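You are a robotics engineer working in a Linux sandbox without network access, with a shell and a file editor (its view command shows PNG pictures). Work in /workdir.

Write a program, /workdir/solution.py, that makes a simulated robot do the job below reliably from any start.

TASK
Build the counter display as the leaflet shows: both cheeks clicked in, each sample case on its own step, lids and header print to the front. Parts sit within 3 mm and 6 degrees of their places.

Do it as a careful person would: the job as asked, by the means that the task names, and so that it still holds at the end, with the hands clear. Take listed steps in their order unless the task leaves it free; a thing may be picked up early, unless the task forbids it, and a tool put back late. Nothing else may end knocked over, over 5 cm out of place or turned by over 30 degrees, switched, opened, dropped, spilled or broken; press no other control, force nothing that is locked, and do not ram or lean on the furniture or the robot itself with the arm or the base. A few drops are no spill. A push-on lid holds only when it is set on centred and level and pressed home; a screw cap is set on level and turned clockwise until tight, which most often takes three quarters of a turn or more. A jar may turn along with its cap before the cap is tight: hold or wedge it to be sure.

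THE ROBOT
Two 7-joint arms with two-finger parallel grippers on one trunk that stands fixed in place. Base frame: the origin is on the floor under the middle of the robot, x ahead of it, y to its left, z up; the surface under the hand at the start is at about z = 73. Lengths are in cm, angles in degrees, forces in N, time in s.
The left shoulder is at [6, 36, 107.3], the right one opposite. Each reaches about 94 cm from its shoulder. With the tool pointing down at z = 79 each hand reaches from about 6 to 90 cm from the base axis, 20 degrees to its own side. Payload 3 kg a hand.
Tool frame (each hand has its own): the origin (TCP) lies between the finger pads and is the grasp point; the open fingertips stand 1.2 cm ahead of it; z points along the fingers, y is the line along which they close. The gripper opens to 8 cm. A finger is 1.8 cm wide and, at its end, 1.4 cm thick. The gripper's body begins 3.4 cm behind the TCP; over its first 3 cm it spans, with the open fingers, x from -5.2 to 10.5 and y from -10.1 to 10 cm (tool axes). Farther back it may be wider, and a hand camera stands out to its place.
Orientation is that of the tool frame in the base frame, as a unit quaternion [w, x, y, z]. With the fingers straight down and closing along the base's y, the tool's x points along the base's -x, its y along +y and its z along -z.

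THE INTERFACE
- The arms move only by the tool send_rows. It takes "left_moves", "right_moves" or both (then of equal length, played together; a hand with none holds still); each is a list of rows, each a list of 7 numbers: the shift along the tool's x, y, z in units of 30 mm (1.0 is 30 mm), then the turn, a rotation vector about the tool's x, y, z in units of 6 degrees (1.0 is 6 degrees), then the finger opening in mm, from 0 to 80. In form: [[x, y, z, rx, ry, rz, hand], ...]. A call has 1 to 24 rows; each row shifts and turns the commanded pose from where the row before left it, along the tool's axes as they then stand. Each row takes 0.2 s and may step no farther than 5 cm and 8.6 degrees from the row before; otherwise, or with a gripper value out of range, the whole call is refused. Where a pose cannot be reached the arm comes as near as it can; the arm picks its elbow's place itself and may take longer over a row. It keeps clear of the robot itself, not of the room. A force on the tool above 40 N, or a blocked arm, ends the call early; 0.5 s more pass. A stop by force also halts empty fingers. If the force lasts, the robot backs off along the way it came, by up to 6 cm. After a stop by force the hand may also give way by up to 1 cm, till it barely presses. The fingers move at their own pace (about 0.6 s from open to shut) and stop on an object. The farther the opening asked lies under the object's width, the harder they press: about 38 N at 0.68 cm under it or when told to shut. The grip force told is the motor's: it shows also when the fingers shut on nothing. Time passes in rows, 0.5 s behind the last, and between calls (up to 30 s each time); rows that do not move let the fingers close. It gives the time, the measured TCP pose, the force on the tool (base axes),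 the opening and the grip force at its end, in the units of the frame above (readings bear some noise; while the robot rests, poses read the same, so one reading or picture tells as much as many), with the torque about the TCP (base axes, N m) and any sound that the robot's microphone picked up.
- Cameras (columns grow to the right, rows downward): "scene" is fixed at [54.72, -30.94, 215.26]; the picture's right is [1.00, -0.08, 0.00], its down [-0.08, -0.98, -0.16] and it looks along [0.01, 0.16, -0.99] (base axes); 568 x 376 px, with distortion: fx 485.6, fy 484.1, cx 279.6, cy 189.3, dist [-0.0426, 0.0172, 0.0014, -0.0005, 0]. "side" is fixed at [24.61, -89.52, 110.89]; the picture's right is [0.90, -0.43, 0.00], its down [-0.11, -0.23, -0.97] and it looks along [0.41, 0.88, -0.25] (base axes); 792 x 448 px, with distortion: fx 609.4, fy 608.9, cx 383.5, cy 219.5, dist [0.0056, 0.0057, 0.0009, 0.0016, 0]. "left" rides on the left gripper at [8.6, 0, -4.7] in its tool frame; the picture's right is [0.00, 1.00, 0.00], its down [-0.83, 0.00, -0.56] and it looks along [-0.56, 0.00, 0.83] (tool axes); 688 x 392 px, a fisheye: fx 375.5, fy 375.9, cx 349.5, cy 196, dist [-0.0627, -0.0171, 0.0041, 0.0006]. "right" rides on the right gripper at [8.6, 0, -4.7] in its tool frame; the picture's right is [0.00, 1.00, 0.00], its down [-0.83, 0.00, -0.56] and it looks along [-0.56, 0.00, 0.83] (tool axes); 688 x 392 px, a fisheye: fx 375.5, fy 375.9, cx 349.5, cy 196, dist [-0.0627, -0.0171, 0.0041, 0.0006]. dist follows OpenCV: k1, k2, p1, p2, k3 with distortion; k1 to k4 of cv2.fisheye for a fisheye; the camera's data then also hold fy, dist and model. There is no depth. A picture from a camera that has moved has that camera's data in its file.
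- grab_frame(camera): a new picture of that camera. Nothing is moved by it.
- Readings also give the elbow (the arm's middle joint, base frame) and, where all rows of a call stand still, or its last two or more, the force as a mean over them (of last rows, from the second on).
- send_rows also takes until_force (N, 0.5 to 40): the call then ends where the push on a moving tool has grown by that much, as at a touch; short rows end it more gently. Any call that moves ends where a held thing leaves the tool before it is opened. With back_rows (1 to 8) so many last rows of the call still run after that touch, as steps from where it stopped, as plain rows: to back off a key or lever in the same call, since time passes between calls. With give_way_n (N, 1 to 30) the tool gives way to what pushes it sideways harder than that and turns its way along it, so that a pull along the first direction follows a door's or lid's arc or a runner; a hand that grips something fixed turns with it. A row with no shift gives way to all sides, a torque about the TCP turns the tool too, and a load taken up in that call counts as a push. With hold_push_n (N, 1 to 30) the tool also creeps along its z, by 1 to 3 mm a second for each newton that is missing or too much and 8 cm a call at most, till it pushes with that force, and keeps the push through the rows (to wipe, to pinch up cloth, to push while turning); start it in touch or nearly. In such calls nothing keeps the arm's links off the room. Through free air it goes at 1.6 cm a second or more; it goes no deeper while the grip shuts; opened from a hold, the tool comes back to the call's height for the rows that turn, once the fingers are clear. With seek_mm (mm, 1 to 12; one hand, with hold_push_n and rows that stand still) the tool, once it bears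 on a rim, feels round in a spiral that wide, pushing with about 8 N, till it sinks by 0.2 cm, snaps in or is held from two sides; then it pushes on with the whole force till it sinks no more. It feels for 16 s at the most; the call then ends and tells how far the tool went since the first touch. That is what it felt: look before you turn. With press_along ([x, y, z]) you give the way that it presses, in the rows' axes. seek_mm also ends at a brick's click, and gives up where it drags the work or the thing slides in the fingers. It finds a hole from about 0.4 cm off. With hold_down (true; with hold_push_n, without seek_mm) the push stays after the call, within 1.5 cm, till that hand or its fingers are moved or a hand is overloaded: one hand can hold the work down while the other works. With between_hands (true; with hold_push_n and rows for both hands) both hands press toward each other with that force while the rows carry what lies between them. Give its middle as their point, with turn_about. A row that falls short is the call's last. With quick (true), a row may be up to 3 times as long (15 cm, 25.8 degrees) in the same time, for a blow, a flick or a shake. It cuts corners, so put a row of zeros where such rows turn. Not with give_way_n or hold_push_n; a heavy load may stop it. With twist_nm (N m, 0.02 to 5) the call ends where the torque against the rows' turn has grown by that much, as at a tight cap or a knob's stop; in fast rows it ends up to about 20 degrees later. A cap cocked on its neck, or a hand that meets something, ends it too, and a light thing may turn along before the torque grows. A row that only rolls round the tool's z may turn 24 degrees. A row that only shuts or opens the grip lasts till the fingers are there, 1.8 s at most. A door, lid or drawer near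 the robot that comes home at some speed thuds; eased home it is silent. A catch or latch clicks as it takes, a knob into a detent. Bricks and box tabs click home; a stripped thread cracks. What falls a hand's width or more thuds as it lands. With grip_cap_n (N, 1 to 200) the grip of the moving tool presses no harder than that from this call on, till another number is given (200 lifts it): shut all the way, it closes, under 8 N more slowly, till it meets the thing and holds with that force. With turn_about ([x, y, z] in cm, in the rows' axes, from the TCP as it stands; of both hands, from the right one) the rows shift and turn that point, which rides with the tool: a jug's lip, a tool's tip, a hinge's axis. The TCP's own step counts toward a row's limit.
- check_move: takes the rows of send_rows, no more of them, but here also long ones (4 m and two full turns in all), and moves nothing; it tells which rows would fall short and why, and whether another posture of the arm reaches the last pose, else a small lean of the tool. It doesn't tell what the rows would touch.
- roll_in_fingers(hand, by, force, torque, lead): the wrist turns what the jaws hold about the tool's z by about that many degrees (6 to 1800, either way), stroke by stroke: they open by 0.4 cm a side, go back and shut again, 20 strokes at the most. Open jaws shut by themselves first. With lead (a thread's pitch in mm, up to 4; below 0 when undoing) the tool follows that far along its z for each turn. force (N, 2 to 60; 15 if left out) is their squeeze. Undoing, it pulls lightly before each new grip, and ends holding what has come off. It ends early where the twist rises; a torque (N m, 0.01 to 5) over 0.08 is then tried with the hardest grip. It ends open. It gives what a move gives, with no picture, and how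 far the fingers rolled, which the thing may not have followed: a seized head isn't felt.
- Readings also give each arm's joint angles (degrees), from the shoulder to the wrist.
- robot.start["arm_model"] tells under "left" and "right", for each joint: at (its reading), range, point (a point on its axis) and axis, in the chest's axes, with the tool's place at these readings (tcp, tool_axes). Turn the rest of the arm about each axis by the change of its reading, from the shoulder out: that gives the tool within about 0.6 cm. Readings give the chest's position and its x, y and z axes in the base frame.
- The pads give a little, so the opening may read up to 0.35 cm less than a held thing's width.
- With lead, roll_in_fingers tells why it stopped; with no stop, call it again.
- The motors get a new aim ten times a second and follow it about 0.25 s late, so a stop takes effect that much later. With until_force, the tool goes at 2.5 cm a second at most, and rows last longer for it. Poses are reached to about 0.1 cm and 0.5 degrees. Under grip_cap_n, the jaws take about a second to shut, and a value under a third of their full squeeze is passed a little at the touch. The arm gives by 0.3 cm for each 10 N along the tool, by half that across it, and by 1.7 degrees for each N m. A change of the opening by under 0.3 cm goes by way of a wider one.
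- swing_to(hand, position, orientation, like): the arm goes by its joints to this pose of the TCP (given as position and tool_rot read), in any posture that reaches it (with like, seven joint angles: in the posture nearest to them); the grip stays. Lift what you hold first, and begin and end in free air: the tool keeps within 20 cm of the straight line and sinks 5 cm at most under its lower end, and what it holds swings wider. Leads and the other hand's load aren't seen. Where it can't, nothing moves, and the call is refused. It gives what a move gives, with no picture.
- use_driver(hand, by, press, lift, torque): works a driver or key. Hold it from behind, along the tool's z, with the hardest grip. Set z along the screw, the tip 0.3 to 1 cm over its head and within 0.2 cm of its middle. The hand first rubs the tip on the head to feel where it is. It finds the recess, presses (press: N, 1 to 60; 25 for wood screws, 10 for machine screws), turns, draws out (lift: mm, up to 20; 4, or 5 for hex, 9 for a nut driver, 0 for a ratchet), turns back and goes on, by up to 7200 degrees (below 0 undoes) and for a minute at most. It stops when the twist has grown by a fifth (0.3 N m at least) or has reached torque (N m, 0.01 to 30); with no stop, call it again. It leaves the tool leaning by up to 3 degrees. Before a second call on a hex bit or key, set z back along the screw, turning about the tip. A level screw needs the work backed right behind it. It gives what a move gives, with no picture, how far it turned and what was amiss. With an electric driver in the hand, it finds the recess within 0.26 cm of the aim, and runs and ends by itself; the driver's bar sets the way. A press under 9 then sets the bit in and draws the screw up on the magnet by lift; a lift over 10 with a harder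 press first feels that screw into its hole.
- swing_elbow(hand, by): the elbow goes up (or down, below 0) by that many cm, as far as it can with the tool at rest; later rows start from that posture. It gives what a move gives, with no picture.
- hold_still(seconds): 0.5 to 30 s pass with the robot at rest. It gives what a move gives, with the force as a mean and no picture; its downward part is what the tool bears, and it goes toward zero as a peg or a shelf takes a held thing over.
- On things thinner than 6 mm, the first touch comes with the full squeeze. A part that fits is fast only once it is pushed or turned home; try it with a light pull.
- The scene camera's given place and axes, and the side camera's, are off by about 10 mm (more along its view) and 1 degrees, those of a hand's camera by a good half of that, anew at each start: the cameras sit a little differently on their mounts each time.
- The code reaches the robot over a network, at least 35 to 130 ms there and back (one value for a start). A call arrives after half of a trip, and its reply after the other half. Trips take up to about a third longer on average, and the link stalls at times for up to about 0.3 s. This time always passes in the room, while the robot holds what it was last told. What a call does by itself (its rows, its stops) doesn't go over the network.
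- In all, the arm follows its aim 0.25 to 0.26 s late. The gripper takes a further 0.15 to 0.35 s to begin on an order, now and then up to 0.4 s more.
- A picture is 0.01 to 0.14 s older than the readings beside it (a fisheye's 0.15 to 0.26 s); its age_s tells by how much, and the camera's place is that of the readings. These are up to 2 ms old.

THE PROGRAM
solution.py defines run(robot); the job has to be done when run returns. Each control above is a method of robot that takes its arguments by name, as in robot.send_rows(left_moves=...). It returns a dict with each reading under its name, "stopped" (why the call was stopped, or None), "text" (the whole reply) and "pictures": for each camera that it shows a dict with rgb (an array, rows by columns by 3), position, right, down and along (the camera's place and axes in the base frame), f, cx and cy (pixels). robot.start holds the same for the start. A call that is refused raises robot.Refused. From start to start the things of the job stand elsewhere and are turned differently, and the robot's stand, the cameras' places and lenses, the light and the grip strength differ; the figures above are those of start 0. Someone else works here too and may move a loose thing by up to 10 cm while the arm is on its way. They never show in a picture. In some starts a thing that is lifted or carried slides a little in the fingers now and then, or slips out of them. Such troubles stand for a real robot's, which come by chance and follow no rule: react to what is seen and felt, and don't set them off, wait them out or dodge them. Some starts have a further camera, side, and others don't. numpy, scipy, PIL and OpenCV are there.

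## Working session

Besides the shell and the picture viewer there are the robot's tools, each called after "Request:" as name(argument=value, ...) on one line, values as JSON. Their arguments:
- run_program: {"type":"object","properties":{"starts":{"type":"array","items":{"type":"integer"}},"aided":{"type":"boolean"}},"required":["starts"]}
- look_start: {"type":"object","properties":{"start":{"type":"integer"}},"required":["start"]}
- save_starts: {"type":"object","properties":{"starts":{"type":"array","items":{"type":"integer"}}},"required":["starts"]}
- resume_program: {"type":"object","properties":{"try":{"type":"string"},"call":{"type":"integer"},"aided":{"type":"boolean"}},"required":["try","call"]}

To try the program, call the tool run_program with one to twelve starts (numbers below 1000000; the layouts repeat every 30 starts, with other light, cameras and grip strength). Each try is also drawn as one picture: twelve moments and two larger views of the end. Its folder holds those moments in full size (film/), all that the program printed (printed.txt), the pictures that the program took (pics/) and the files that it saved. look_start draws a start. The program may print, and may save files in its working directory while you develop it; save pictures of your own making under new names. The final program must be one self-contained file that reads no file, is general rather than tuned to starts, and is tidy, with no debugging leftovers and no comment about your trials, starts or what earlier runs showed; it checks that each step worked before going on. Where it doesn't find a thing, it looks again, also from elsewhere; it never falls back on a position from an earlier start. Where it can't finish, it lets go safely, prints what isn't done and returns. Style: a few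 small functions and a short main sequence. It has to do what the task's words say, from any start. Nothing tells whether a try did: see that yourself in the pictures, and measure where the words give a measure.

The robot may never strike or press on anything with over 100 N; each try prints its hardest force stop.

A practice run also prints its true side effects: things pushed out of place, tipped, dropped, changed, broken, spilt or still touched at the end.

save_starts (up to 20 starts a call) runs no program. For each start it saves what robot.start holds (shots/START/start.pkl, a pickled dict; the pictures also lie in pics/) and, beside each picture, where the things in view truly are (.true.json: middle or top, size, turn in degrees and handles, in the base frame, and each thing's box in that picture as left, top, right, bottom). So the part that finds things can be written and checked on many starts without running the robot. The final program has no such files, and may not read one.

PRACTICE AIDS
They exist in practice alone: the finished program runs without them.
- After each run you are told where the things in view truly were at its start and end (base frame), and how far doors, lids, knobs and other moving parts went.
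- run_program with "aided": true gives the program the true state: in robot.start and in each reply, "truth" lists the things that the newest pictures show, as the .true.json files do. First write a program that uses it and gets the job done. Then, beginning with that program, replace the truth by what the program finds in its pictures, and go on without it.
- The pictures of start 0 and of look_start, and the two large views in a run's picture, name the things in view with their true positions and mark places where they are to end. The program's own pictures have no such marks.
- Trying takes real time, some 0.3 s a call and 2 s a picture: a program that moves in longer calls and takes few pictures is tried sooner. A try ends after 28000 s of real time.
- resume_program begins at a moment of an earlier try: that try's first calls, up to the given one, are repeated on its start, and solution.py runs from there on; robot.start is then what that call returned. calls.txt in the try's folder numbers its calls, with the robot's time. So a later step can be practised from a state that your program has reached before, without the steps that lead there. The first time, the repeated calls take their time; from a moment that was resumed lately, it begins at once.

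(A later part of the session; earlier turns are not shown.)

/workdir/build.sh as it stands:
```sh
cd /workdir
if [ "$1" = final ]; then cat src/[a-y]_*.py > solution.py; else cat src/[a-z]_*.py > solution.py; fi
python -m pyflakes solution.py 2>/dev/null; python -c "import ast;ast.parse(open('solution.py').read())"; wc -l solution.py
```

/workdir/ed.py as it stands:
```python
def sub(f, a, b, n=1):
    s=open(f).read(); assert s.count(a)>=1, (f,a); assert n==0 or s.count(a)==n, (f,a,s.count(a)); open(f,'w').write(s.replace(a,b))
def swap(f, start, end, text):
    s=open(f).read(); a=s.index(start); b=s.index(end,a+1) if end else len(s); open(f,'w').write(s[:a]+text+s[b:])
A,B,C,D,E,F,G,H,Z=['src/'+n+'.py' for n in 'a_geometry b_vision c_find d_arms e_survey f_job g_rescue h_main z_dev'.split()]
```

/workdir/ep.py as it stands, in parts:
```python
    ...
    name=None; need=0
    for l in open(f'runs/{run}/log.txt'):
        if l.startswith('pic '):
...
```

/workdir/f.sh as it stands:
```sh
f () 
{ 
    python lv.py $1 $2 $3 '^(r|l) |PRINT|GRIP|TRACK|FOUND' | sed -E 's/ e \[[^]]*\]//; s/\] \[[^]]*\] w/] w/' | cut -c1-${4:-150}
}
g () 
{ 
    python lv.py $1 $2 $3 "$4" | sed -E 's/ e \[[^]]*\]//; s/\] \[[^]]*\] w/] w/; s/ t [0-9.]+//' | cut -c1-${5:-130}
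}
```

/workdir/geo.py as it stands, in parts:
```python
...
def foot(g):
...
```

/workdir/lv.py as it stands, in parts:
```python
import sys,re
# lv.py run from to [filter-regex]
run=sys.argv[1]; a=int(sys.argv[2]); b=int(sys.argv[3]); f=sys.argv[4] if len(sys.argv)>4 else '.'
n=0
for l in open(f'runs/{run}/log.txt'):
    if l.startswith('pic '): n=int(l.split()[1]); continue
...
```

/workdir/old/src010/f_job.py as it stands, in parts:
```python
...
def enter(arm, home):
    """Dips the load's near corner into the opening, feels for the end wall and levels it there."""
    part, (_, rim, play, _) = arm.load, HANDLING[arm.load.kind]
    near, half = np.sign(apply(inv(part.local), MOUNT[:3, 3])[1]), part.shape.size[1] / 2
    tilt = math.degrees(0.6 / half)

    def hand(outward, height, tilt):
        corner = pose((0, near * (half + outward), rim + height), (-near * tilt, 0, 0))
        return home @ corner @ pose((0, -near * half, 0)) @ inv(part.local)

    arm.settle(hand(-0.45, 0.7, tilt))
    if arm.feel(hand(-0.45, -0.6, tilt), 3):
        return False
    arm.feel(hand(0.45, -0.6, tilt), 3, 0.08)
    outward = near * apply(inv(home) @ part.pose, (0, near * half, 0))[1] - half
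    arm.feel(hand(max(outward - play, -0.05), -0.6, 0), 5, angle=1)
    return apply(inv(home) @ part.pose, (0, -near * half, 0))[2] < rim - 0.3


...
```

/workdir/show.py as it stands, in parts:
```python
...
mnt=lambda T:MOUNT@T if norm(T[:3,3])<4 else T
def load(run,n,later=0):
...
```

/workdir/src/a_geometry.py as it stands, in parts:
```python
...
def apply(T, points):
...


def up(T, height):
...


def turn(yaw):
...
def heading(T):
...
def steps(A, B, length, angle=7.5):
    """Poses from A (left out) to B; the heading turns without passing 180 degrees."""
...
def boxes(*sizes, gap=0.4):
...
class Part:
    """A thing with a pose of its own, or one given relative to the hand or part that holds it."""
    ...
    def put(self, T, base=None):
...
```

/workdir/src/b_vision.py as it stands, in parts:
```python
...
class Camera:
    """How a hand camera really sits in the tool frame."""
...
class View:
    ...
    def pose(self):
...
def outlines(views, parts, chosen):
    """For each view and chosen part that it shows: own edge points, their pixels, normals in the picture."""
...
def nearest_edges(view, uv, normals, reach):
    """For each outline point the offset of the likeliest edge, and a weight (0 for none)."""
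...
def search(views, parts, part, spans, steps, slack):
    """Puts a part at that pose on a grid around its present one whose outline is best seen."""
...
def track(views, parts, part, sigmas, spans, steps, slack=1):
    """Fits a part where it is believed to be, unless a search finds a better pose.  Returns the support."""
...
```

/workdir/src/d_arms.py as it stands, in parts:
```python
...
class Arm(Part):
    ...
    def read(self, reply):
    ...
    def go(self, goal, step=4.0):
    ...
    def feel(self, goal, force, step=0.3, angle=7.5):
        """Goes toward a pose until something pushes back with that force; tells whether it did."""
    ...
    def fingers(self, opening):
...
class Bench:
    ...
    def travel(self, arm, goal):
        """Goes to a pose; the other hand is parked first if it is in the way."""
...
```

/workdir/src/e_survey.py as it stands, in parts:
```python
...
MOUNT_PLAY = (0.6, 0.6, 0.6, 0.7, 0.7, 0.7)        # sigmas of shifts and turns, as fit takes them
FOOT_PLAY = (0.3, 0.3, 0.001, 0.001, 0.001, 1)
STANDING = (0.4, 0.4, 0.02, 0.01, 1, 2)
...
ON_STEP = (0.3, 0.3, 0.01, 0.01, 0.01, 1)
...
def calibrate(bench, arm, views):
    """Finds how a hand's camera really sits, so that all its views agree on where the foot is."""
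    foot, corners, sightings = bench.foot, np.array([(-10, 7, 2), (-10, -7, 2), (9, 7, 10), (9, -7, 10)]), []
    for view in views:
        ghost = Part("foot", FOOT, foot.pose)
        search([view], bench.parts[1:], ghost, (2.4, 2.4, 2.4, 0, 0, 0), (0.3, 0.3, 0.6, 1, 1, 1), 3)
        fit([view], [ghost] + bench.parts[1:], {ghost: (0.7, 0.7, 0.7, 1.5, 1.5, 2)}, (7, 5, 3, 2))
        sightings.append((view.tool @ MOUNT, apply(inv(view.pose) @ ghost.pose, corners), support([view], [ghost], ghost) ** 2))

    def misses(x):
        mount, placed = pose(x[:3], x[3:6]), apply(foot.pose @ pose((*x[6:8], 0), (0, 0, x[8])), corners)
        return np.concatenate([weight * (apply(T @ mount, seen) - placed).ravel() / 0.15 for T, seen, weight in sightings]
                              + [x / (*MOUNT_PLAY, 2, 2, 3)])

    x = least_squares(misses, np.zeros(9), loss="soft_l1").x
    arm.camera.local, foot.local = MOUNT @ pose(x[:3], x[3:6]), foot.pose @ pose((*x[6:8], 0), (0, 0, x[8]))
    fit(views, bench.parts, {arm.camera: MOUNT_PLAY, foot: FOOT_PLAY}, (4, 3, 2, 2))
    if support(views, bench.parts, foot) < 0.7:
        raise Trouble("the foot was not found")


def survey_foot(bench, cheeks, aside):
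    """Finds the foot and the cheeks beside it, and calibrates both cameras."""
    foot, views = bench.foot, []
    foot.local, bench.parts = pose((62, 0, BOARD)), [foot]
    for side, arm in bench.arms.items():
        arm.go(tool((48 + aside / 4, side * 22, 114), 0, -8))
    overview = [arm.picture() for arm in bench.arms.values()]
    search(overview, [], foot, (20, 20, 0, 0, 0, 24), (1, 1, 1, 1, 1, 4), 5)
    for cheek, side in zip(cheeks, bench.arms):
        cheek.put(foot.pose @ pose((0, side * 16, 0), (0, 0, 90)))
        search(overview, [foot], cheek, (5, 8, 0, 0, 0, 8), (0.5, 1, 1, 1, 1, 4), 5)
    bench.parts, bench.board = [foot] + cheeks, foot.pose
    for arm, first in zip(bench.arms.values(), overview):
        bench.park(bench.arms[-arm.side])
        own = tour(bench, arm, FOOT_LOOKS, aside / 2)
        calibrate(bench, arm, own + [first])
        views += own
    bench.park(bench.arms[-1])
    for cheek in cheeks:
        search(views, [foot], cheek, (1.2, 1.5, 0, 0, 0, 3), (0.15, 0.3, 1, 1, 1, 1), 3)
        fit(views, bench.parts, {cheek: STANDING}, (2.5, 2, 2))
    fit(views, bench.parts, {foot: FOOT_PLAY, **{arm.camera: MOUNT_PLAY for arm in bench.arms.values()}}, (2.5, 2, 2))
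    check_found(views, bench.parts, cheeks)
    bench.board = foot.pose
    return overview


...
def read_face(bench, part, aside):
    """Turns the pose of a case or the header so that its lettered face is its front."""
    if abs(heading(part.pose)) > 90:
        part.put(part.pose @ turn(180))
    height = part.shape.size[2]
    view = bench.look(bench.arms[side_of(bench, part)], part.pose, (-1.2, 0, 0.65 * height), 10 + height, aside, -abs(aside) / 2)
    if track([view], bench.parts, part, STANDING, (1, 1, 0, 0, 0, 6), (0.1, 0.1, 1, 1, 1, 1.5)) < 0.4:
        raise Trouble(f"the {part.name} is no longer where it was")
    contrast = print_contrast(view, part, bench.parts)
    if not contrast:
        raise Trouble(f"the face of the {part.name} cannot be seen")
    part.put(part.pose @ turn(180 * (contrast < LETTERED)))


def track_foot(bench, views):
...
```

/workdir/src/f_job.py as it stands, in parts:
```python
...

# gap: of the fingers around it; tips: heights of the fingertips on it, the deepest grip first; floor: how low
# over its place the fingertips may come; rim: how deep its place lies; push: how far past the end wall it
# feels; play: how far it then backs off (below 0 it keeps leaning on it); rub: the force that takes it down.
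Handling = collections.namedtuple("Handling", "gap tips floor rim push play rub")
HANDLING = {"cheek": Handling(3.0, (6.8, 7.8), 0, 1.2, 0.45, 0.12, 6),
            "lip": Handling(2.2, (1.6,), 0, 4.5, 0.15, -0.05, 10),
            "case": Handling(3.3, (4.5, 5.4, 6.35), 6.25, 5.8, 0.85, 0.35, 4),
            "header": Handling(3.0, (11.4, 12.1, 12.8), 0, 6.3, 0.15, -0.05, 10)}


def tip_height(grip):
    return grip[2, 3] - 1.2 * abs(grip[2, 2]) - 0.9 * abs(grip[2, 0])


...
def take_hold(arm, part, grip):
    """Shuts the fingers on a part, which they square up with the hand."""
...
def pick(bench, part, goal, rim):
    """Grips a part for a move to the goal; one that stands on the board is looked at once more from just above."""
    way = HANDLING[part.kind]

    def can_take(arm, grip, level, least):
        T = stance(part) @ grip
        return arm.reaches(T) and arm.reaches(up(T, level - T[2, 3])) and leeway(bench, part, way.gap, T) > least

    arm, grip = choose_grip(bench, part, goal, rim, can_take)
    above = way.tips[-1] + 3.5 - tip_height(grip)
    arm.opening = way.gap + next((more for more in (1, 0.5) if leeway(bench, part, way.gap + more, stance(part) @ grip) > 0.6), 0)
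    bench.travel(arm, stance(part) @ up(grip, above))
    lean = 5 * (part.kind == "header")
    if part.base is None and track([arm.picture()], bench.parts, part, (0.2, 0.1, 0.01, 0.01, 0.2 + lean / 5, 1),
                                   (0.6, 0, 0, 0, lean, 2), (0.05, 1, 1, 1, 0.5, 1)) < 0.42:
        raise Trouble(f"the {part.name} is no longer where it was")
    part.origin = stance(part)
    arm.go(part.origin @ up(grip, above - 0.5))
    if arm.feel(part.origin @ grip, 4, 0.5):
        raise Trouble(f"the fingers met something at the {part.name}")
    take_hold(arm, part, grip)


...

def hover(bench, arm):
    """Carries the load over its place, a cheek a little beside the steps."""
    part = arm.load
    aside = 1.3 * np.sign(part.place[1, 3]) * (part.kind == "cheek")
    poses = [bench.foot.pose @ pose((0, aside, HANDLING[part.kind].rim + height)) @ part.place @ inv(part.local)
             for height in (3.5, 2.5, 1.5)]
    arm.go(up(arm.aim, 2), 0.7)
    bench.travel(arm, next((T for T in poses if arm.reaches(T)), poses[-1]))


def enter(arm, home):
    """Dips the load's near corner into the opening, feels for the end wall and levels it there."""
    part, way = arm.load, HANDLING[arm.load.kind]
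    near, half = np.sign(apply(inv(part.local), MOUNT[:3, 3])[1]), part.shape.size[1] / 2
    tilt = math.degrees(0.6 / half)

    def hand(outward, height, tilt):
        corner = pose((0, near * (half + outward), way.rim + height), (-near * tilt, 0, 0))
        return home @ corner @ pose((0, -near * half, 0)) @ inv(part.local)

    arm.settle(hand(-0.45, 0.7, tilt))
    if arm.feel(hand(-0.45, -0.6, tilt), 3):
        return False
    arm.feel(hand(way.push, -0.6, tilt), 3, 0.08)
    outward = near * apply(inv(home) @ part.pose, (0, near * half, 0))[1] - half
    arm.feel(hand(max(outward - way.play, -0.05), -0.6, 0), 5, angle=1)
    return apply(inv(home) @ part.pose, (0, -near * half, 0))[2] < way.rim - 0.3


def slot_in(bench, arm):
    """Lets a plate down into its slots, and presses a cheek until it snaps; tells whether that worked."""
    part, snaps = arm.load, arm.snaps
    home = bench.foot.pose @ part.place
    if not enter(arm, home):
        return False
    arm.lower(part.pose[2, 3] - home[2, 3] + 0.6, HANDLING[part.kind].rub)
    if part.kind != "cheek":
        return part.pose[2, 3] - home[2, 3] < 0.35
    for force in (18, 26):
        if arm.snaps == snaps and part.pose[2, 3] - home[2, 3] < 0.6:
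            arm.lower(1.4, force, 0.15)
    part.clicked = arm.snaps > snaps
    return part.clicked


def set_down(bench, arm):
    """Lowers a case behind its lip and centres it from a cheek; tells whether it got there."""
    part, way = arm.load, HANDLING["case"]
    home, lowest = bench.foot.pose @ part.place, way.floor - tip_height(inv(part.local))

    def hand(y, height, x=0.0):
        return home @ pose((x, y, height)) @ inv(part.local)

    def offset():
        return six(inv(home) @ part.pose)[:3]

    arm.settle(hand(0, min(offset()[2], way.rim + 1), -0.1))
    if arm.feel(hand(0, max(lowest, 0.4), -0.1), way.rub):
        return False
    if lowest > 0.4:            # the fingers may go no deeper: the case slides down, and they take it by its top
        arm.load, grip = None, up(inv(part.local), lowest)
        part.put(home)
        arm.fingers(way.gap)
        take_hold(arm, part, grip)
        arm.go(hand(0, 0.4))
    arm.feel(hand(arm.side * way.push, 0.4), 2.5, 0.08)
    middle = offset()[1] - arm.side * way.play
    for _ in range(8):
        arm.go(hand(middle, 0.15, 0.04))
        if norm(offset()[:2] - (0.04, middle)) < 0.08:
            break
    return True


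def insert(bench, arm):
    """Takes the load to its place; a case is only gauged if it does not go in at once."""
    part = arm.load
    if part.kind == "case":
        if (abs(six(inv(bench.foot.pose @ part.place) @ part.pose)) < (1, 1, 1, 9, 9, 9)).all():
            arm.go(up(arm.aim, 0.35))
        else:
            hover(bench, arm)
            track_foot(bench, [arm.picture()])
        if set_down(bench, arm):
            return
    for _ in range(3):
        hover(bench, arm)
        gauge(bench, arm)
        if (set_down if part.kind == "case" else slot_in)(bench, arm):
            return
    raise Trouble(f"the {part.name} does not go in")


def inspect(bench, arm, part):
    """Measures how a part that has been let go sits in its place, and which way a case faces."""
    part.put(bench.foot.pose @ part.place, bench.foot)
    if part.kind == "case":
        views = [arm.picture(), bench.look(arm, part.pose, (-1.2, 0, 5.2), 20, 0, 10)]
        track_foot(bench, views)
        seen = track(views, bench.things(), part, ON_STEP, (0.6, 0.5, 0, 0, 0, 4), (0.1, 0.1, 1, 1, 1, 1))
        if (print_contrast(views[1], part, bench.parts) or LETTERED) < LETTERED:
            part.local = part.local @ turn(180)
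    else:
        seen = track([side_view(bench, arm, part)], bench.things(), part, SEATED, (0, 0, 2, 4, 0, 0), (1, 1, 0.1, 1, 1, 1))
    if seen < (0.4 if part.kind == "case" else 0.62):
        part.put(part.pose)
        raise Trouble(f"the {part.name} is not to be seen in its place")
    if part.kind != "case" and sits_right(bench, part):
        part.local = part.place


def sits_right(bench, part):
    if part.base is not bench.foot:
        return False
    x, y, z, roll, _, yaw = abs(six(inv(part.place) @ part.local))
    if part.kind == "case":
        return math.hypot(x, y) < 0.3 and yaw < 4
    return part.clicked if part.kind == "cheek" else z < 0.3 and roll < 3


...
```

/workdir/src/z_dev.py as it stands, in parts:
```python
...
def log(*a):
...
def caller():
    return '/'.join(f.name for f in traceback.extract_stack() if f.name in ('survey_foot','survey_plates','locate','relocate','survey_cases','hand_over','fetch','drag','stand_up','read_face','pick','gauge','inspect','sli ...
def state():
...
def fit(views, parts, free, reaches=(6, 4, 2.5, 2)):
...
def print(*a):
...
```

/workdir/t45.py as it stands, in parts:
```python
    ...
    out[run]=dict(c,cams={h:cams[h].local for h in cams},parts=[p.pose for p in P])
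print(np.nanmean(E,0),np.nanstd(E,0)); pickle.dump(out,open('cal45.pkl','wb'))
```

```bash
cd /workdir; cat > t48.py <<'E'
from show import *
C=pickle.load(open('cal43.pkl','rb')); R={k:[] for k in range(3)}
for run,c in C.items():
    vs=[load(run,n)[0] for n in c['ns']]; v,P,A=load(run,c['ns'][-1]+1); P=P[:3]; foot=P[0]
    cams={h:Camera() for h in('left','right')}
    for i,v in enumerate(vs): v.camera=cams['left' if i==0 or 2<=i<=6 else 'right']; v.pp=v.pads; v.pads=Part('x',boxes((0,1,0,1,0,1)),pose((0,0,500)))
    def res(h):
        r=[]
        for v in vs:
            if v.camera is cams[h]:
                x,v.pads=v.pads,v.pp
                for _,_,pts,uv,nr in outlines([v],P,[v.pads]):
                    o,w=nearest_edges(v,uv,nr,8); k=np.where(pts[:,2]>.87,2,0)+(pts[:,1]>0)
                    r.append([np.median(o[(k==j)&(w>.5)]) if ((k==j)&(w>.5)).any() else np.nan for j in range(4)])
                v.pads=x
        r=np.nanmedian(r,0); return [(r[0]+r[1])/2,(r[2]-r[3])/2,r[0]-r[1]]
    for k in range(2):
        for h in cams: cams[h].local=mnt(c['cams'][h])
        for p,T in zip(P,c['parts']): p.local=T
        fit(vs if k else vs[2:],P,{foot:FOOT_PLAY,**({P[1]:STANDING,P[2]:STANDING} if k else {}),**{cams[h]:MOUNT_PLAY for h in cams}},(4,3,2.5,2))
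        for h in cams: R[k].append(np.r_[res(h),foot.pose[:2,3]-c['c'][:2],heading(foot.pose)])
for k in range(2): print(k,np.nanmean(R[k],0),np.nanstd(R[k],0),np.nanmax(np.abs(R[k]),0))
E
python t48.py 2>&1 | grep -v Warn
cat > t49.py <<'E'
# first dips and centring touches
import re,glob,sys,numpy as np,collections
S=collections.defaultdict(list)
for run in sorted(sum((glob.glob('runs/'+g) for g in sys.argv[1:]),[])):
    name=None; L=open(run+'/log.txt').read().split('\n')
    for i,l in enumerate(L):
        if l.startswith('GRIP'): name=re.match(r'GRIP (.*?) (left|right) \[',l)[1].split()[-1]
        m=re.match(r'\s+([lr]) insert/enter (\d+) \{.until_force.: 3\} \[(.*?)\] e \[(.*?)\]',l)
        if m and 'until_force' not in L[i-1]: S['dip '+name].append(float(m[4].split()[2]) if 'touch' in l else 0)
        m=re.match(r'\s+([lr]) insert/set_down (\d+) \{.until_force.: 2.5\} \[(.*?)\] e \[(.*?)\]',l)
        if m: S['centre'].append(0.85-abs(float(m[4].split()[1])) if 'touch' in l else 9)
        m=re.match(r'\s+([lr]) insert/set_down (\d+) \{.until_force.: 4\} \[(.*?)\] e \[(.*?)\]',l)
        if m: S['down'].append(float(m[4].split()[2]) if 'touch' in l else 0)
for k,v in S.items():
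    v=np.array(v); print(k,len(v),(v!=0).sum(),np.sort(v[v!=0]).round(2).tolist())
E
python t49.py '013*' '020*' '022*'
```

```text
0 [ 0.76 -0.48 -0.22 -0.02  0.02  0.  ] [1.21 1.44 1.21 0.01 0.01 0.08] [3.17 3.82 3.25 0.04 0.03 0.17]
1 [ 0.65 -0.61 -0.38 -0.02  0.02  0.05] [0.95 1.06 1.11 0.01 0.01 0.06] [2.86 3.04 2.97 0.04 0.04 0.19]
dip cheek 90 29 [0.03, 0.11, 0.16, 0.5, 0.5, 0.52, 0.54, 0.55, 0.56, 0.57, 0.58, 0.59, 0.6, 0.61, 0.62, 0.63, 0.65, 0.65, 0.65, 0.71, 0.77, 0.86, 0.96, 0.99, 1.0, 1.01, 1.15, 1.17, 1.23]
dip lip 148 0 []
down 208 28 [-0.02, 0.02, 0.08, 0.09, 0.09, 0.15, 0.2, 0.23, 0.24, 0.26, 0.28, 0.32, 0.36, 0.39, 0.41, 1.15, 1.18, 1.19, 1.21, 1.26, 1.27, 1.35, 1.36, 1.41, 1.42, 1.43, 1.46, 4.2]
centre 151 150 [0.03, 0.03, 0.04, 0.06, 0.07, 0.09, 0.1, 0.12, 0.13, 0.14, 0.17, 0.18, 0.19, 0.2, 0.21, 0.22, 0.22, 0.23, 0.24, 0.25, 0.25, 0.27, 0.28, 0.28, 0.28, 0.28, 0.29, 0.29, 0.3, 0.3, 0.3, 0.31, 0.32, 0.32, 0.32, 0.33, 0.33, 0.33, 0.34, 0.34, 0.35, 0.35, 0.35, 0.36, 0.37, 0.37, 0.37, 0.37, 0.37, 0.37, 0.38, 0.38, 0.4, 0.4, 0.4, 0.41, 0.41, 0.42, 0.42, 0.42, 0.43, 0.43, 0.43, 0.43, 0.43, 0.44, 0.44, 0.45, 0.45, 0.46, 0.46, 0.47, 0.47, 0.47, 0.47, 0.47, 0.48, 0.48, 0.48, 0.49, 0.49, 0.5, 0.5, 0.5, 0.51, 0.52, 0.52, 0.52, 0.52, 0.53, 0.53, 0.53, 0.53, 0.53, 0.53, 0.54, 0.54, 0.54, 0.54, 0.54, 0.54, 0.54, 0.55, 0.55, 0.55, 0.55, 0.56, 0.56, 0.56, 0.56, 0.56, 0.57, 0.58, 0.58, 0.58, 0.58, 0.58, 0.58, 0.59, 0.59, 0.59, 0.59, 0.59, 0.59, 0.59, 0.6, 0.6, 0.62, 0.62, 0.62, 0.62, 0.62, 0.62, 0.62, 0.62, 0.63, 0.63, 0.63, 0.64, 0.65, 0.66, 0.66, 0.66, 0.66, 0.66, 0.68, 0.69, 9.0, 9.0, 9.0]
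dip header 28 0 []
```

```bash
cd /workdir; python - <<'E'
from ed import *
sub(E,"{arm.camera: MOUNT_PLAY, foot: FOOT_PLAY}, (4, 3, 2, 2))","{arm.camera: MOUNT_PLAY, foot: FOOT_PLAY}, (5, 3, 2, 2))")
sub(E,"""    fit(views, bench.parts, {foot: FOOT_PLAY, **{arm.camera: MOUNT_PLAY for arm in bench.arms.values()}}, (2.5, 2, 2))
""","""    free = {foot: FOOT_PLAY, **{cheek: STANDING for cheek in cheeks}, **{arm.camera: MOUNT_PLAY for arm in bench.arms.values()}}
    fit(views + overview, bench.parts, free, (2.5, 2, 2))
""")
E
cat > t50.py <<'E'
# replay of case tracking with the new calibration
from show import *
import re
C=pickle.load(open('cal45.pkl','rb')); R=collections.defaultdict(list); out=[]
def ld(run,n):
    v,P,A=load(run,n); h='left' if A['left'].camera else 'right'; v.camera.local=C[run]['cams'][h]; return v,P,A,h
def err(p,vs):
    t=[t for v in vs for t in v.truth if (p.name.split()[0]+' sample' if p.kind=='case' else 'foot') in t['name']]
    return (apply(p.pose,(0,0,4))-t[-1]['centre'])[:2] if t else np.full(2,np.nan)
class Bn: pass
for run in list(C)[int(sys.argv[1])::2]:
    name=None; L=open(f'runs/{run}/log.txt').read().split('\n')
    for i,l in enumerate(L):
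        m=re.match(r'TRACK (\S+) (\w+ case) moved',l)
        if not m: continue
        n=int([x for x in L[:i] if x.startswith('pic ')][-1].split()[1]); tag=m[1]; name=m[2]
        v,P,A,h=ld(run,n); p=[q for q in P if q.name==name][0]
        if tag=='read_face':
            track([v],P,p,STANDING,(1,1,0,0,0,6),(.1,.1,1,1,1,1.5)); R[tag].append(err(p,[v])); last=p.pose
        if tag=='pick':
            if last[:3,0]@p.pose[:3,0]<0: last=last@turn(180)
            p.put(last); track([v],P,p,(0.2,0.1,0.01,0.01,0.2,1),(0.6,0,0,0,0,2),(0.05,1,1,1,0.5,1)); R[tag].append(err(p,[v]))
        if tag=='inspect':
            v0=ld(run,n-1)[0]; b=Bn(); b.foot=P[0]; th=P+list(A.values()); b.things=lambda:th; v0.camera=v.camera
            track_foot(b,[v0,v]); s=track([v0,v],th,p,ON_STEP,(0.6,0.5,0,0,0,4),(0.1,0.1,1,1,1,1)); R[tag].append(err(p,[v0,v])); R['foot'].append(err(P[0],[v0,v]))
            R['rel'].append(R[tag][-1]-R['foot'][-1]); out.append((run,n,name,R['rel'][-1],s))
for k,v in R.items(): print(k,len(v),np.nanmean(v,0),np.nanstd(v,0),np.nanmax(np.abs(v),0))
for o in out:
    if norm(o[3])>.17: print(o)
E
(python t50.py 0 > /tmp/a0 2>&1 &) ; python t50.py 1; sleep 20; cat /tmp/a0
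```

```text
read_face 74 [0.01 0.01] [0.06 0.04] [0.27 0.11]
pick 74 [-0.01 -0.01] [0.07 0.06] [0.25 0.15]
inspect 91 [-0.03 -0.01] [0.07 0.07] [0.24 0.24]
foot 91 [-0.02  0.02] [0.04 0.04] [0.15 0.1 ]
rel 91 [-0.01 -0.03] [0.08 0.07] [0.2  0.27]
('013_start19', 82, 'red case', array([ 0.07, -0.17]), 0.5953148275981714)
('013_start19', 101, 'blue case', array([0.2 , 0.05]), 0.5945804129817529)
('013_start21', 76, 'green case', array([ 0.15, -0.15]), 0.669651177234766)
('013_start21', 81, 'blue case', array([ 0.17, -0.04]), 0.6771702859418612)
('013_start25', 64, 'red case', array([ 0.01, -0.17]), 0.5982802933768222)
('013_start6', 61, 'black case', array([-0.11, -0.14]), 0.49536197007387534)
('013_start6', 71, 'yellow case', array([-0.01, -0.22]), 0.5733110693436635)
('022_start33', 81, 'blue case', array([-0.17,  0.06]), 0.6813531117005782)
('022_start45', 72, 'red case', array([0.05, 0.27]), 0.6149998094625534)
read_face 61 [-0.08  0.02] [0.37 0.11] [2.37 0.72]
pick 58 [-0.02 -0.01] [0.07 0.06] [0.17 0.16]
inspect 60 [-0.03 -0.02] [0.07 0.05] [0.22 0.15]
foot 60 [-0.03 -0.01] [0.04 0.03] [0.14 0.09]
rel 60 [ 0.01 -0.02] [0.08 0.05] [0.17 0.12]
('020_start29', 82, 'green case', array([ 0.17, -0.03]), 0.4918604405914865)
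('022_start56', 83, 'red case', array([0.13, 0.12]), 0.6575672122148367)
```

```bash
cd /workdir; cat > t51.py <<'E'
from show import *
import re
C=pickle.load(open('cal45.pkl','rb')); out=[]
def ld(run,n):
    v,P,A=load(run,n); h='left' if A['left'].camera else 'right'; v.camera.local=C[run]['cams'][h]; return v,P,A,h
class Bn: pass
for run in list(C):
    L=open(f'runs/{run}/log.txt').read().split('\n')
    for i,l in enumerate(L):
        m=re.match(r'TRACK gauge (\w+) cheek moved',l)
        if not m: continue
        side=1 if m[1]=='left' else -1
        n=int([x for x in L[:i] if x.startswith('pic ')][-1].split()[1])
        v,P,A,h=ld(run,n); v0,_,_,h0=ld(run,n-1); A[h].camera=v.camera; A[h0].camera=v0.camera
        b=Bn(); b.foot=P[0]; th=P+list(A.values()); b.things=lambda:th
        old=load(run,n+1)[1][0].pose if 0 else None
        track_foot(b,[v0,v]); F=P[0].pose
        E=[x for x in L[i:i+12] if 'insert/enter' in x][:4]
        if len(E)<4: continue
        ys=[side*apply(inv(F),[float(t) for t in re.search(r'\[(.*?)\]',x)[1].split()])[1] for x in E]
        e=[float(t) for t in re.search(r' e \[(.*?)\]',E[3])[1].split()]
        out.append((ys[3],np.mean(ys[:3]),e[2] if 'touch' in E[3] else 0,e[3],e[5],side,run))
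for o in sorted(out): print('%.2f %.2f  touch %.2f  roll %.2f yaw %.2f %d %s'%o)
E
python t51.py | awk '{print}' | cut -c1-60 | pr -2 -t -w 125
```

```text
(no output)
```

```bash
cd /workdir; grep -n "TRACK gauge" runs/022_start42/log.txt | head -3; grep -A14 -m1 "TRACK gauge left cheek" runs/022_start42/log.txt | cut -c1-200; python t51.py | head
```

```text
(no output)
```

```bash
cd /workdir; ls runs/022_start42 | head; grep -n "TRACK" runs/022_start42/log.txt | head -5; sed -n 1,3p runs/022_start42/log.txt | cut -c1-200
```

```text
calls.txt
end.pkl
film
film.png
log.txt
p001.pkl
p002.pkl
p003.pkl
p004.pkl
p005.pkl
144:TRACK pick left cheek moved [-0.04 -0.01 -0.   -0.   -0.01 -0.32] err [ 0.    0.    0.01 -0.12  0.  ] sup 0.68
157:TRACK insert/gauge foot moved [-0.02 -0.05 -0.    0.    0.    0.07] err [-0.08  0.   -0.    0.16  0.  ] sup 0.87
161:TRACK insert/gauge left cheek moved [ 0.    0.03 -0.01 -0.31  0.    0.03] err [-0.09  0.04  0.    0.12  0.  ] sup 0.74
179:TRACK inspect foot moved [-0.16 -0.   -0.   -0.   -0.   -0.05] err [-0.04  0.1  -0.    0.11  0.  ] sup 0.92
183:TRACK inspect left cheek moved [-0.01  0.12 -0.07  0.17  0.02  0.21] err [-0.05  0.1  -0.07  0.32  0.  ] sup 0.82
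    l survey_foot 5  [ 48.2   22.06 113.98] e [ 0.2   0.06 -0.02 -0.23 -0.2   0.02] F [0.3, 0.0, -0.2] [0.01, -0.01, 0.01] w 8.02 t 1.7 
    r survey_foot 5  [ 48.03 -22.04 114.08] e [ 0.03 -0.04  0.08 -0.1  -0.09  0.24] F [0.4, -0.3, -0.3] [0.06, 0.02, 0.03] w 7.97 t 3.3 
pic 1 left survey_foot t 4.4
```

```bash
cd /workdir; sed -i 's#TRACK gauge#TRACK insert/gauge#' t51.py; python t51.py | cut -c1-60 | pr -2 -t -w 125
```

```text
6.75 6.92  touch 0.77  roll 0.01 yaw 0.03 -1 013_start29       6.96 7.07  touch 0.00  roll -0.30 yaw -0.09 1 022_start37
6.77 6.85  touch 0.16  roll -0.08 yaw 0.02 -1 022_start37      6.96 7.01  touch 0.55  roll -0.03 yaw 0.26 1 022_start56
6.79 6.97  touch 0.00  roll 0.02 yaw -0.11 1 022_start56       6.96 6.98  touch 0.00  roll -0.11 yaw 0.04 1 013_start18
6.80 6.91  touch 0.86  roll -0.17 yaw 0.14 -1 020_start29      6.97 7.02  touch 0.00  roll -0.05 yaw -0.03 -1 022_start56
6.81 6.93  touch 0.71  roll 0.17 yaw 0.03 -1 013_start29       6.97 6.99  touch 1.15  roll 0.04 yaw -0.06 1 013_start24
6.82 6.88  touch 0.00  roll 0.34 yaw 0.22 -1 020_start29       6.97 6.99  touch 0.00  roll -0.02 yaw 0.13 1 022_start33
6.83 7.00  touch 0.57  roll 0.01 yaw 0.00 1 013_start19	       6.98 6.98  touch 0.00  roll -0.18 yaw -0.06 1 013_start20
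6.84 6.93  touch 0.00  roll 0.28 yaw 0.25 -1 022_start53       6.98 7.02  touch 0.11  roll -0.23 yaw -0.02 -1 022_start45
6.85 6.92  touch 1.00  roll 0.02 yaw 0.06 -1 020_start29       6.98 7.01  touch 0.00  roll -0.09 yaw -0.18 1 013_start26
6.85 6.88  touch 0.96  roll 0.12 yaw 0.06 -1 013_start6	       6.98 6.96  touch 0.00  roll 0.32 yaw -0.05 -1 022_start33
6.85 6.96  touch 0.00  roll 0.27 yaw 0.24 -1 013_start29       6.99 6.99  touch 0.00  roll -0.14 yaw -0.02 1 013_start12
6.88 6.95  touch 0.00  roll -0.01 yaw 0.20 1 013_start19       6.99 6.99  touch 0.00  roll 0.01 yaw 0.03 -1 022_start42
6.88 6.96  touch 0.00  roll 0.05 yaw -0.02 1 022_start57       6.99 7.03  touch 0.00  roll -0.06 yaw -0.07 -1 022_start57
6.88 6.99  touch 0.00  roll -0.06 yaw 0.01 1 013_start24       7.00 7.04  touch 0.00  roll -0.28 yaw -0.06 -1 013_start19
6.89 6.99  touch 0.00  roll 0.08 yaw -0.06 -1 020_start14      7.00 7.00  touch 0.58  roll -0.10 yaw 0.17 1 022_start50
6.89 6.95  touch 1.01  roll -0.02 yaw 0.02 -1 022_start42      7.00 7.02  touch 0.00  roll 0.10 yaw 0.14 -1 022_start45
6.89 6.96  touch 0.56  roll -0.07 yaw -0.30 -1 022_start42     7.00 7.10  touch 0.00  roll -0.12 yaw 0.06 -1 013_start19
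6.90 7.08  touch 0.99  roll 0.03 yaw 0.12 -1 013_start24       7.00 6.97  touch 0.00  roll 0.01 yaw -0.01 -1 020_start23
6.90 7.03  touch 1.23  roll -0.15 yaw -0.00 -1 013_start11     7.00 6.97  touch 0.62  roll 0.03 yaw -0.38 -1 022_start57
6.90 6.94  touch 1.17  roll 0.12 yaw 0.30 -1 022_start42       7.00 6.94  touch 0.00  roll -0.02 yaw -0.00 -1 013_start6
6.90 6.95  touch 0.50  roll 0.24 yaw 0.20 1 022_start56	       7.00 6.96  touch 0.00  roll 0.15 yaw -0.09 1 013_start18
6.90 6.95  touch 0.00  roll 0.23 yaw -0.20 1 022_start50       7.01 6.99  touch 0.00  roll -0.11 yaw -0.19 1 020_start7
6.91 7.00  touch 0.03  roll -0.00 yaw -0.19 -1 022_start45     7.02 7.06  touch 0.00  roll -0.02 yaw 0.09 1 013_start21
6.91 6.89  touch 0.00  roll 0.04 yaw -0.11 1 022_start48       7.02 7.12  touch 0.00  roll -0.04 yaw -0.19 1 022_start53
6.91 6.87  touch 0.00  roll 0.26 yaw 0.23 -1 022_start50       7.02 6.98  touch 0.50  roll -0.29 yaw 0.20 1 020_start14
6.91 6.94  touch 0.00  roll 0.02 yaw 0.18 -1 013_start11       7.02 7.03  touch 0.00  roll -0.02 yaw 0.06 -1 022_start44
6.91 6.92  touch 0.60  roll -0.02 yaw -0.01 -1 022_start48     7.03 6.99  touch 0.00  roll -0.04 yaw -0.07 1 020_start7
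6.92 6.94  touch 0.00  roll 0.00 yaw -0.03 -1 020_start7       7.03 7.06  touch 0.00  roll -0.16 yaw -0.06 1 022_start45
6.92 6.99  touch 0.63  roll 0.02 yaw -0.38 -1 022_start48      7.04 6.99  touch 0.00  roll -0.14 yaw 0.05 -1 013_start20
6.93 7.00  touch 0.00  roll -0.01 yaw 0.00 -1 022_start49      7.04 7.00  touch 0.00  roll 0.04 yaw 0.19 -1 013_start27
6.93 6.97  touch 0.00  roll 0.10 yaw 0.03 -1 013_start26       7.04 7.06  touch 0.65  roll 0.08 yaw -0.04 -1 022_start57
6.93 7.12  touch 0.00  roll -0.40 yaw -0.19 -1 022_start32     7.04 6.98  touch 0.00  roll 0.14 yaw -0.05 1 022_start49
6.93 6.94  touch 0.00  roll 0.21 yaw 0.11 -1 013_start25       7.04 6.90  touch 0.00  roll 0.18 yaw -0.27 -1 013_start24
6.93 7.00  touch 0.00  roll -0.01 yaw -0.13 1 022_start42      7.05 7.06  touch 0.00  roll -0.02 yaw -0.02 1 020_start29
6.93 7.01  touch 0.52  roll -0.11 yaw 0.04 -1 022_start49      7.06 7.03  touch 0.00  roll 0.05 yaw 0.25 -1 013_start12
6.93 7.04  touch 0.00  roll 0.03 yaw 0.04 1 013_start27	       7.06 6.99  touch 0.00  roll -0.01 yaw -0.07 1 013_start11
6.94 6.94  touch 0.61  roll -0.00 yaw 0.19 1 022_start56       7.07 7.05  touch 0.00  roll 0.03 yaw 0.31 1 013_start25
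6.94 6.95  touch 0.65  roll 0.09 yaw 0.01 -1 013_start20       7.07 7.02  touch 0.00  roll -0.07 yaw 0.05 1 020_start23
6.94 6.96  touch 0.00  roll -0.09 yaw 0.06 -1 022_start37      7.08 7.05  touch 0.00  roll 0.01 yaw -0.07 1 013_start29
6.94 7.02  touch 0.54  roll -0.03 yaw -0.05 1 020_start14      7.09 7.03  touch 0.00  roll -0.10 yaw 0.10 1 022_start32
6.94 6.95  touch 0.00  roll -0.01 yaw 0.03 -1 013_start18      7.09 7.17  touch 0.00  roll -0.04 yaw 0.10 1 022_start53
6.95 7.00  touch 0.59  roll 0.07 yaw -0.12 -1 022_start57      7.10 7.03  touch 0.00  roll -0.21 yaw -0.14 1 013_start6
6.96 6.97  touch 0.65  roll 0.12 yaw -0.00 -1 013_start20      7.11 7.01  touch 0.00  roll -0.11 yaw -0.00 1 013_start19
6.96 6.95  touch 0.00  roll 0.15 yaw -0.11 -1 013_start21      7.14 7.06  touch 0.00  roll -0.00 yaw -0.09 -1 022_start48
6.96 6.97  touch 0.00  roll -0.05 yaw 0.16 1 020_start14       7.18 7.05  touch 0.00  roll 0.00 yaw 0.44 1 022_start44
```

```bash
cd /workdir; . ./f.sh; g 022_start49 28 32 'TRACK|PRINT|FOUND' 150; echo; g 022_start53 85 94 'TRACK|PRINT|FOUND|GRIP|search' 150; echo; g 022_start56 1 25 'PRINT|FOUND|search .*cheek|fit.*cheek' 190; python show.py 022_start49 2 1 30 022_start53:86 022_start53:87 022_start56:2
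```

```text
28 TRACK gauge foot moved [-.01 .07 0 0 0 -.08] err [0 .02 0 -.27 0] sup .81
28 TRACK gauge right cheek moved [-.01 .1 -.05 -.05 .03 -.02] err [.04 .05 0 -.03 0] sup .78
30 TRACK inspect foot moved [-.16 .09 0 0 0 -.03] err [-.07 .12 0 -.29 0] sup .94
30 TRACK inspect right cheek moved [.01 .12 -.2 1.27 -.03 -.09] err [.06 .12 -.21 -.39 0] sup .60
30 PRINT the right cheek is not to be seen in its place
32 TRACK look_again foot moved [.04 -.03 0 0 0 -.02] err [-.03 .08 0 -.31 0] sup .87

85 search foot moved [0 0 0 0 0 0]
85 TRACK inspect foot moved [.02 .03 0 0 0 .11] err [-.14 .06 0 .34 0] sup .81
85 search blue case moved [-.1 .1 0 0 0 1]
85 TRACK inspect blue case moved [-.05 .06 0 0 0 .25] err [-.09 .03 0 -.41 0] sup .61
86 search header moved [0 -.4 0 0 0 -1.5]
86 TRACK read_face header moved [.06 -.32 0 0 -.35 -.31] err [.26 .13 .05 -.06 3] sup .51
86 GRIP header left [0 5.4 12.72] tips 11.40 lean 65 cpu .3
87 search header moved [-.13 0 0 0 -2 -2]
87 TRACK pick header moved [.01 0 0 0 -.04 -.08] err [.26 .13 .05 -.14 3] sup .25
87 PRINT the header is no longer where it was
89 search foot moved [0 0 0 0 0 0]
89 TRACK look_again foot moved [.05 -.01 0 0 0 .27] err [-.08 .05 0 .61 0] sup .84
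94 search header moved [-.6 -1.5 0 0 0 2]
94 search header moved [0 -5.6 0 0 0 0]
94 search header moved [.2 -.3 0 0 0 2]
94 search header moved [0 0 0 0 0 -2]
94 search header moved [0 0 0 0 0 0]
94 search header moved [.39 -.03 .44 0 -6 -5]
94 search header moved [-.33 -.02 -.38 0 4 4]
94 FOUND [('header' .82)]

2 search left cheek moved [-.5 1 0 0 0 0]
2 search right cheek moved [1.5 -5 0 0 0 0]
12 search left cheek moved [-.45 -.9 0 0 0 0]
12 fit survey_foot left cheek [3 4 5 6 7 8 9 10 11 12] moved [-.03 .11 -.02 0 -.06 .13] err [-.01 .01 -.02 .13 0] sup [.86 .86 .83 .83 .88 .93 .92 .86 .77 .64]
12 search right cheek moved [.3 .6 0 0 0 1]
12 fit survey_foot right cheek [3 4 5 6 7 8 9 10 11 12] moved [-.03 .09 .01 0 .2 -.04] err [4.5 -.2 .01 .96 0] sup [.75 .49 .15 .29 .7 .37 .34 .5 .52 .72]
12 FOUND [('left cheek' .9) ('right cheek' .49)]
12 PRINT the right cheek was not found
14 search left cheek moved [-1 1 0 0 0 0]
14 search right cheek moved [2 1 0 0 0 0]
24 search left cheek moved [0 .3 0 0 0 0]
24 fit survey_foot left cheek [15 16 17 18 19 20 21 22 23 24] moved [.01 -.11 0 0 -.13 .09] err [.01 -.01 0 .09 0] sup [.76 .87 .9 .88 .93 .9 .87 .87 .78 .88]
24 search right cheek moved [0 .3 0 0 0 0]
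24 fit survey_foot right cheek [15 16 17 18 19 20 21 22 23 24] moved [-.11 -.05 .03 0 .6 -.24] err [-.05 -.02 .02 -.24 0] sup [.94 .79 .89 .79 .89 .78 .77 .73 .85 .78]
24 FOUND [('left cheek' .91) ('right cheek' .85)]
```

View /workdir/v/a.png

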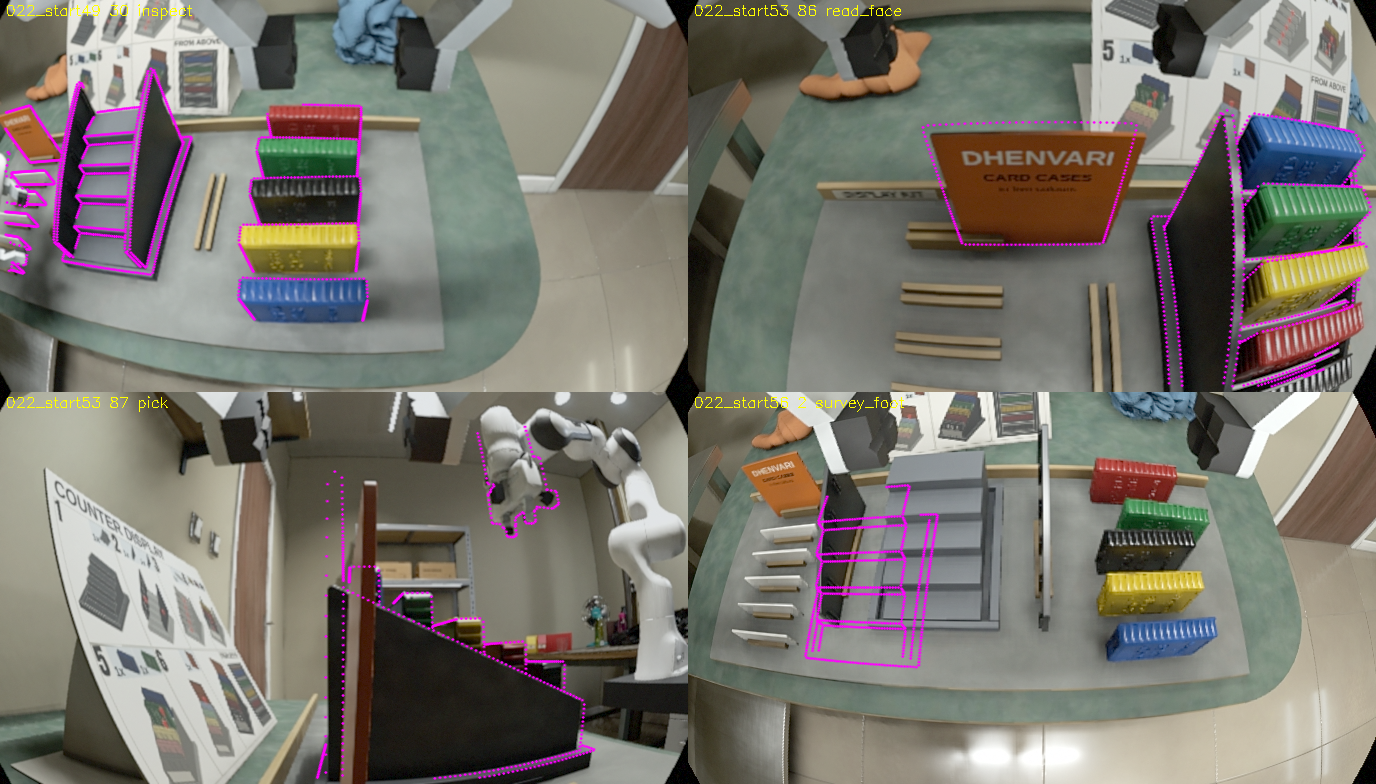

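```bash
cd /workdir; python - <<'E'
from ed import *
sub(E,"(1.2, 1.5, 0, 0, 0, 3), (0.15, 0.3, 1, 1, 1, 1), 3)","(1.2, 6, 0, 0, 0, 3), (0.15, 0.3, 1, 1, 1, 1), 3)")
sub(E,"""    height = part.shape.size[2]
    view""","""    height, lean = part.shape.size[2], 4.5 * (part.kind == "header")
    view""")
sub(E,"(1, 1, 0, 0, 0, 6), (0.1, 0.1, 1, 1, 1, 1.5)) < 0.4","(1, 1, 0, 0, lean, 6), (0.1, 0.1, 1, 1, 1.5, 1.5)) < 0.4")
swap(F,"# gap: of the fingers","def tip_height",'''# gap: of the fingers around it; tips: heights of the fingertips on it, the deepest grip first; floor: how low
# over its place the fingertips may come; rim: how deep its place lies; rub: the force that takes it down;
# shown: the share of its outline that must be seen in its place.
Handling = collections.namedtuple("Handling", "gap tips floor rim rub shown")
HANDLING = {"cheek": Handling(3.0, (6.8, 7.8), 0, 1.2, 6, 0.5),
            "lip": Handling(2.2, (1.6,), 0, 4.5, 10, 0.62),
            "case": Handling(3.3, (4.5, 5.4, 6.35), 6.25, 5.8, 4, 0.4),
            "header": Handling(3.0, (11.4, 12.1, 12.8), 0, 6.3, 10, 0.62)}


''')
sub(F,"""    tilt = math.degrees(0.6 / half)
""","""    tilt = math.degrees(0.6 / half)
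    push, play = (0.45, 0.12) if part.kind == "cheek" else (0.15, -0.05)    # past the wall, and back from it
""")
sub(F,"arm.feel(hand(way.push, -0.6, tilt), 3, 0.08)","arm.feel(hand(push, -0.6, tilt), 3, 0.08)")
sub(F,"outward - way.play","outward - play")
sub(F,"""    home = bench.foot.pose @ part.place
    if not enter(arm, home):""","""    home = beside(bench, part, 0.1)
    if not enter(arm, home):""")
swap(F,"def hover(","    arm.go(up(arm.aim, 2), 0.7)\n    bench.travel(arm, next",'''def beside(bench, part, gap):
    """A part's place; for a cheek that much farther from the steps."""
    return bench.foot.pose @ pose((0, gap * np.sign(part.place[1, 3]), 0)) @ part.place


def hover(bench, arm):
    """Carries the load over its place."""
    part = arm.load
    poses = [up(beside(bench, part, 1.3), HANDLING[part.kind].rim + height) @ inv(part.local) for height in (3.5, 2.5, 1.5)]
''')
swap(F,"def set_down(","def insert(",'''def set_down(bench, arm):
    """Lowers a case behind its lip, clear of the next step; tells whether it got there."""
    part, way = arm.load, HANDLING["case"]
    home, lowest = bench.foot.pose @ part.place, way.floor - tip_height(inv(part.local))

    def steer(x, height):
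        for _ in range(8):
            arm.go(home @ pose((x, 0, height)) @ inv(part.local), 2)
            if norm(apply(inv(home), part.pose[:3, 3])[:2] - (x, 0)) < 0.08:
                break

    steer(-0.2, min(part.pose[2, 3] - home[2, 3], way.rim + 1))
    if arm.feel(home @ pose((-0.2, 0, max(lowest, 0.4))) @ inv(part.local), way.rub):
        return False
    if lowest > 0.4:            # the fingers may go no deeper: the case slides down, and they take it by its top
        grip = up(inv(part.local), lowest)
        arm.load = None
        part.put(up(part.pose, home[2, 3] - part.pose[2, 3]))
        arm.fingers(way.gap)
        take_hold(arm, part, grip)
        arm.go(up(arm.aim, 0.3))
    steer(0, 0.15)
    return True


''')
sub(F,'if seen < (0.4 if part.kind == "case" else 0.62):','if seen < HANDLING[part.kind].shown:')
sub(F,"math.hypot(x, y) < 0.3 and yaw < 4","math.hypot(x, y) < 0.25 and yaw < 4")
sub(F,"(0.2, 0.1, 0.01, 0.01, 0.2 + lean / 5, 1)","(0.2, 0.02, 0.01, 0.01, 0.2 + lean / 5, 1)")
E
grep -n "way.push\|way.play" src/*.py; sed -n '/^def take_hold/,/^def pick/p' src/f_job.py; sh build.sh
```

```text
def take_hold(arm, part, grip):
    """Shuts the fingers on a part, which they square up with the hand."""
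    arm.fingers(0)
    if not 0.5 * part.shape.size[0] < arm.width < part.shape.size[0] + 0.5:
        raise Trouble(f"the fingers missed the {part.name}")
    _, y, z, roll, _, _ = six(grip @ inv(arm.pose) @ part.pose)
    arm.load = part
    part.put(arm.pose @ inv(grip) @ pose((0, y, z), (roll, 0, 0)), arm)


def pick(bench, part, goal, rim):
1549 solution.py
```

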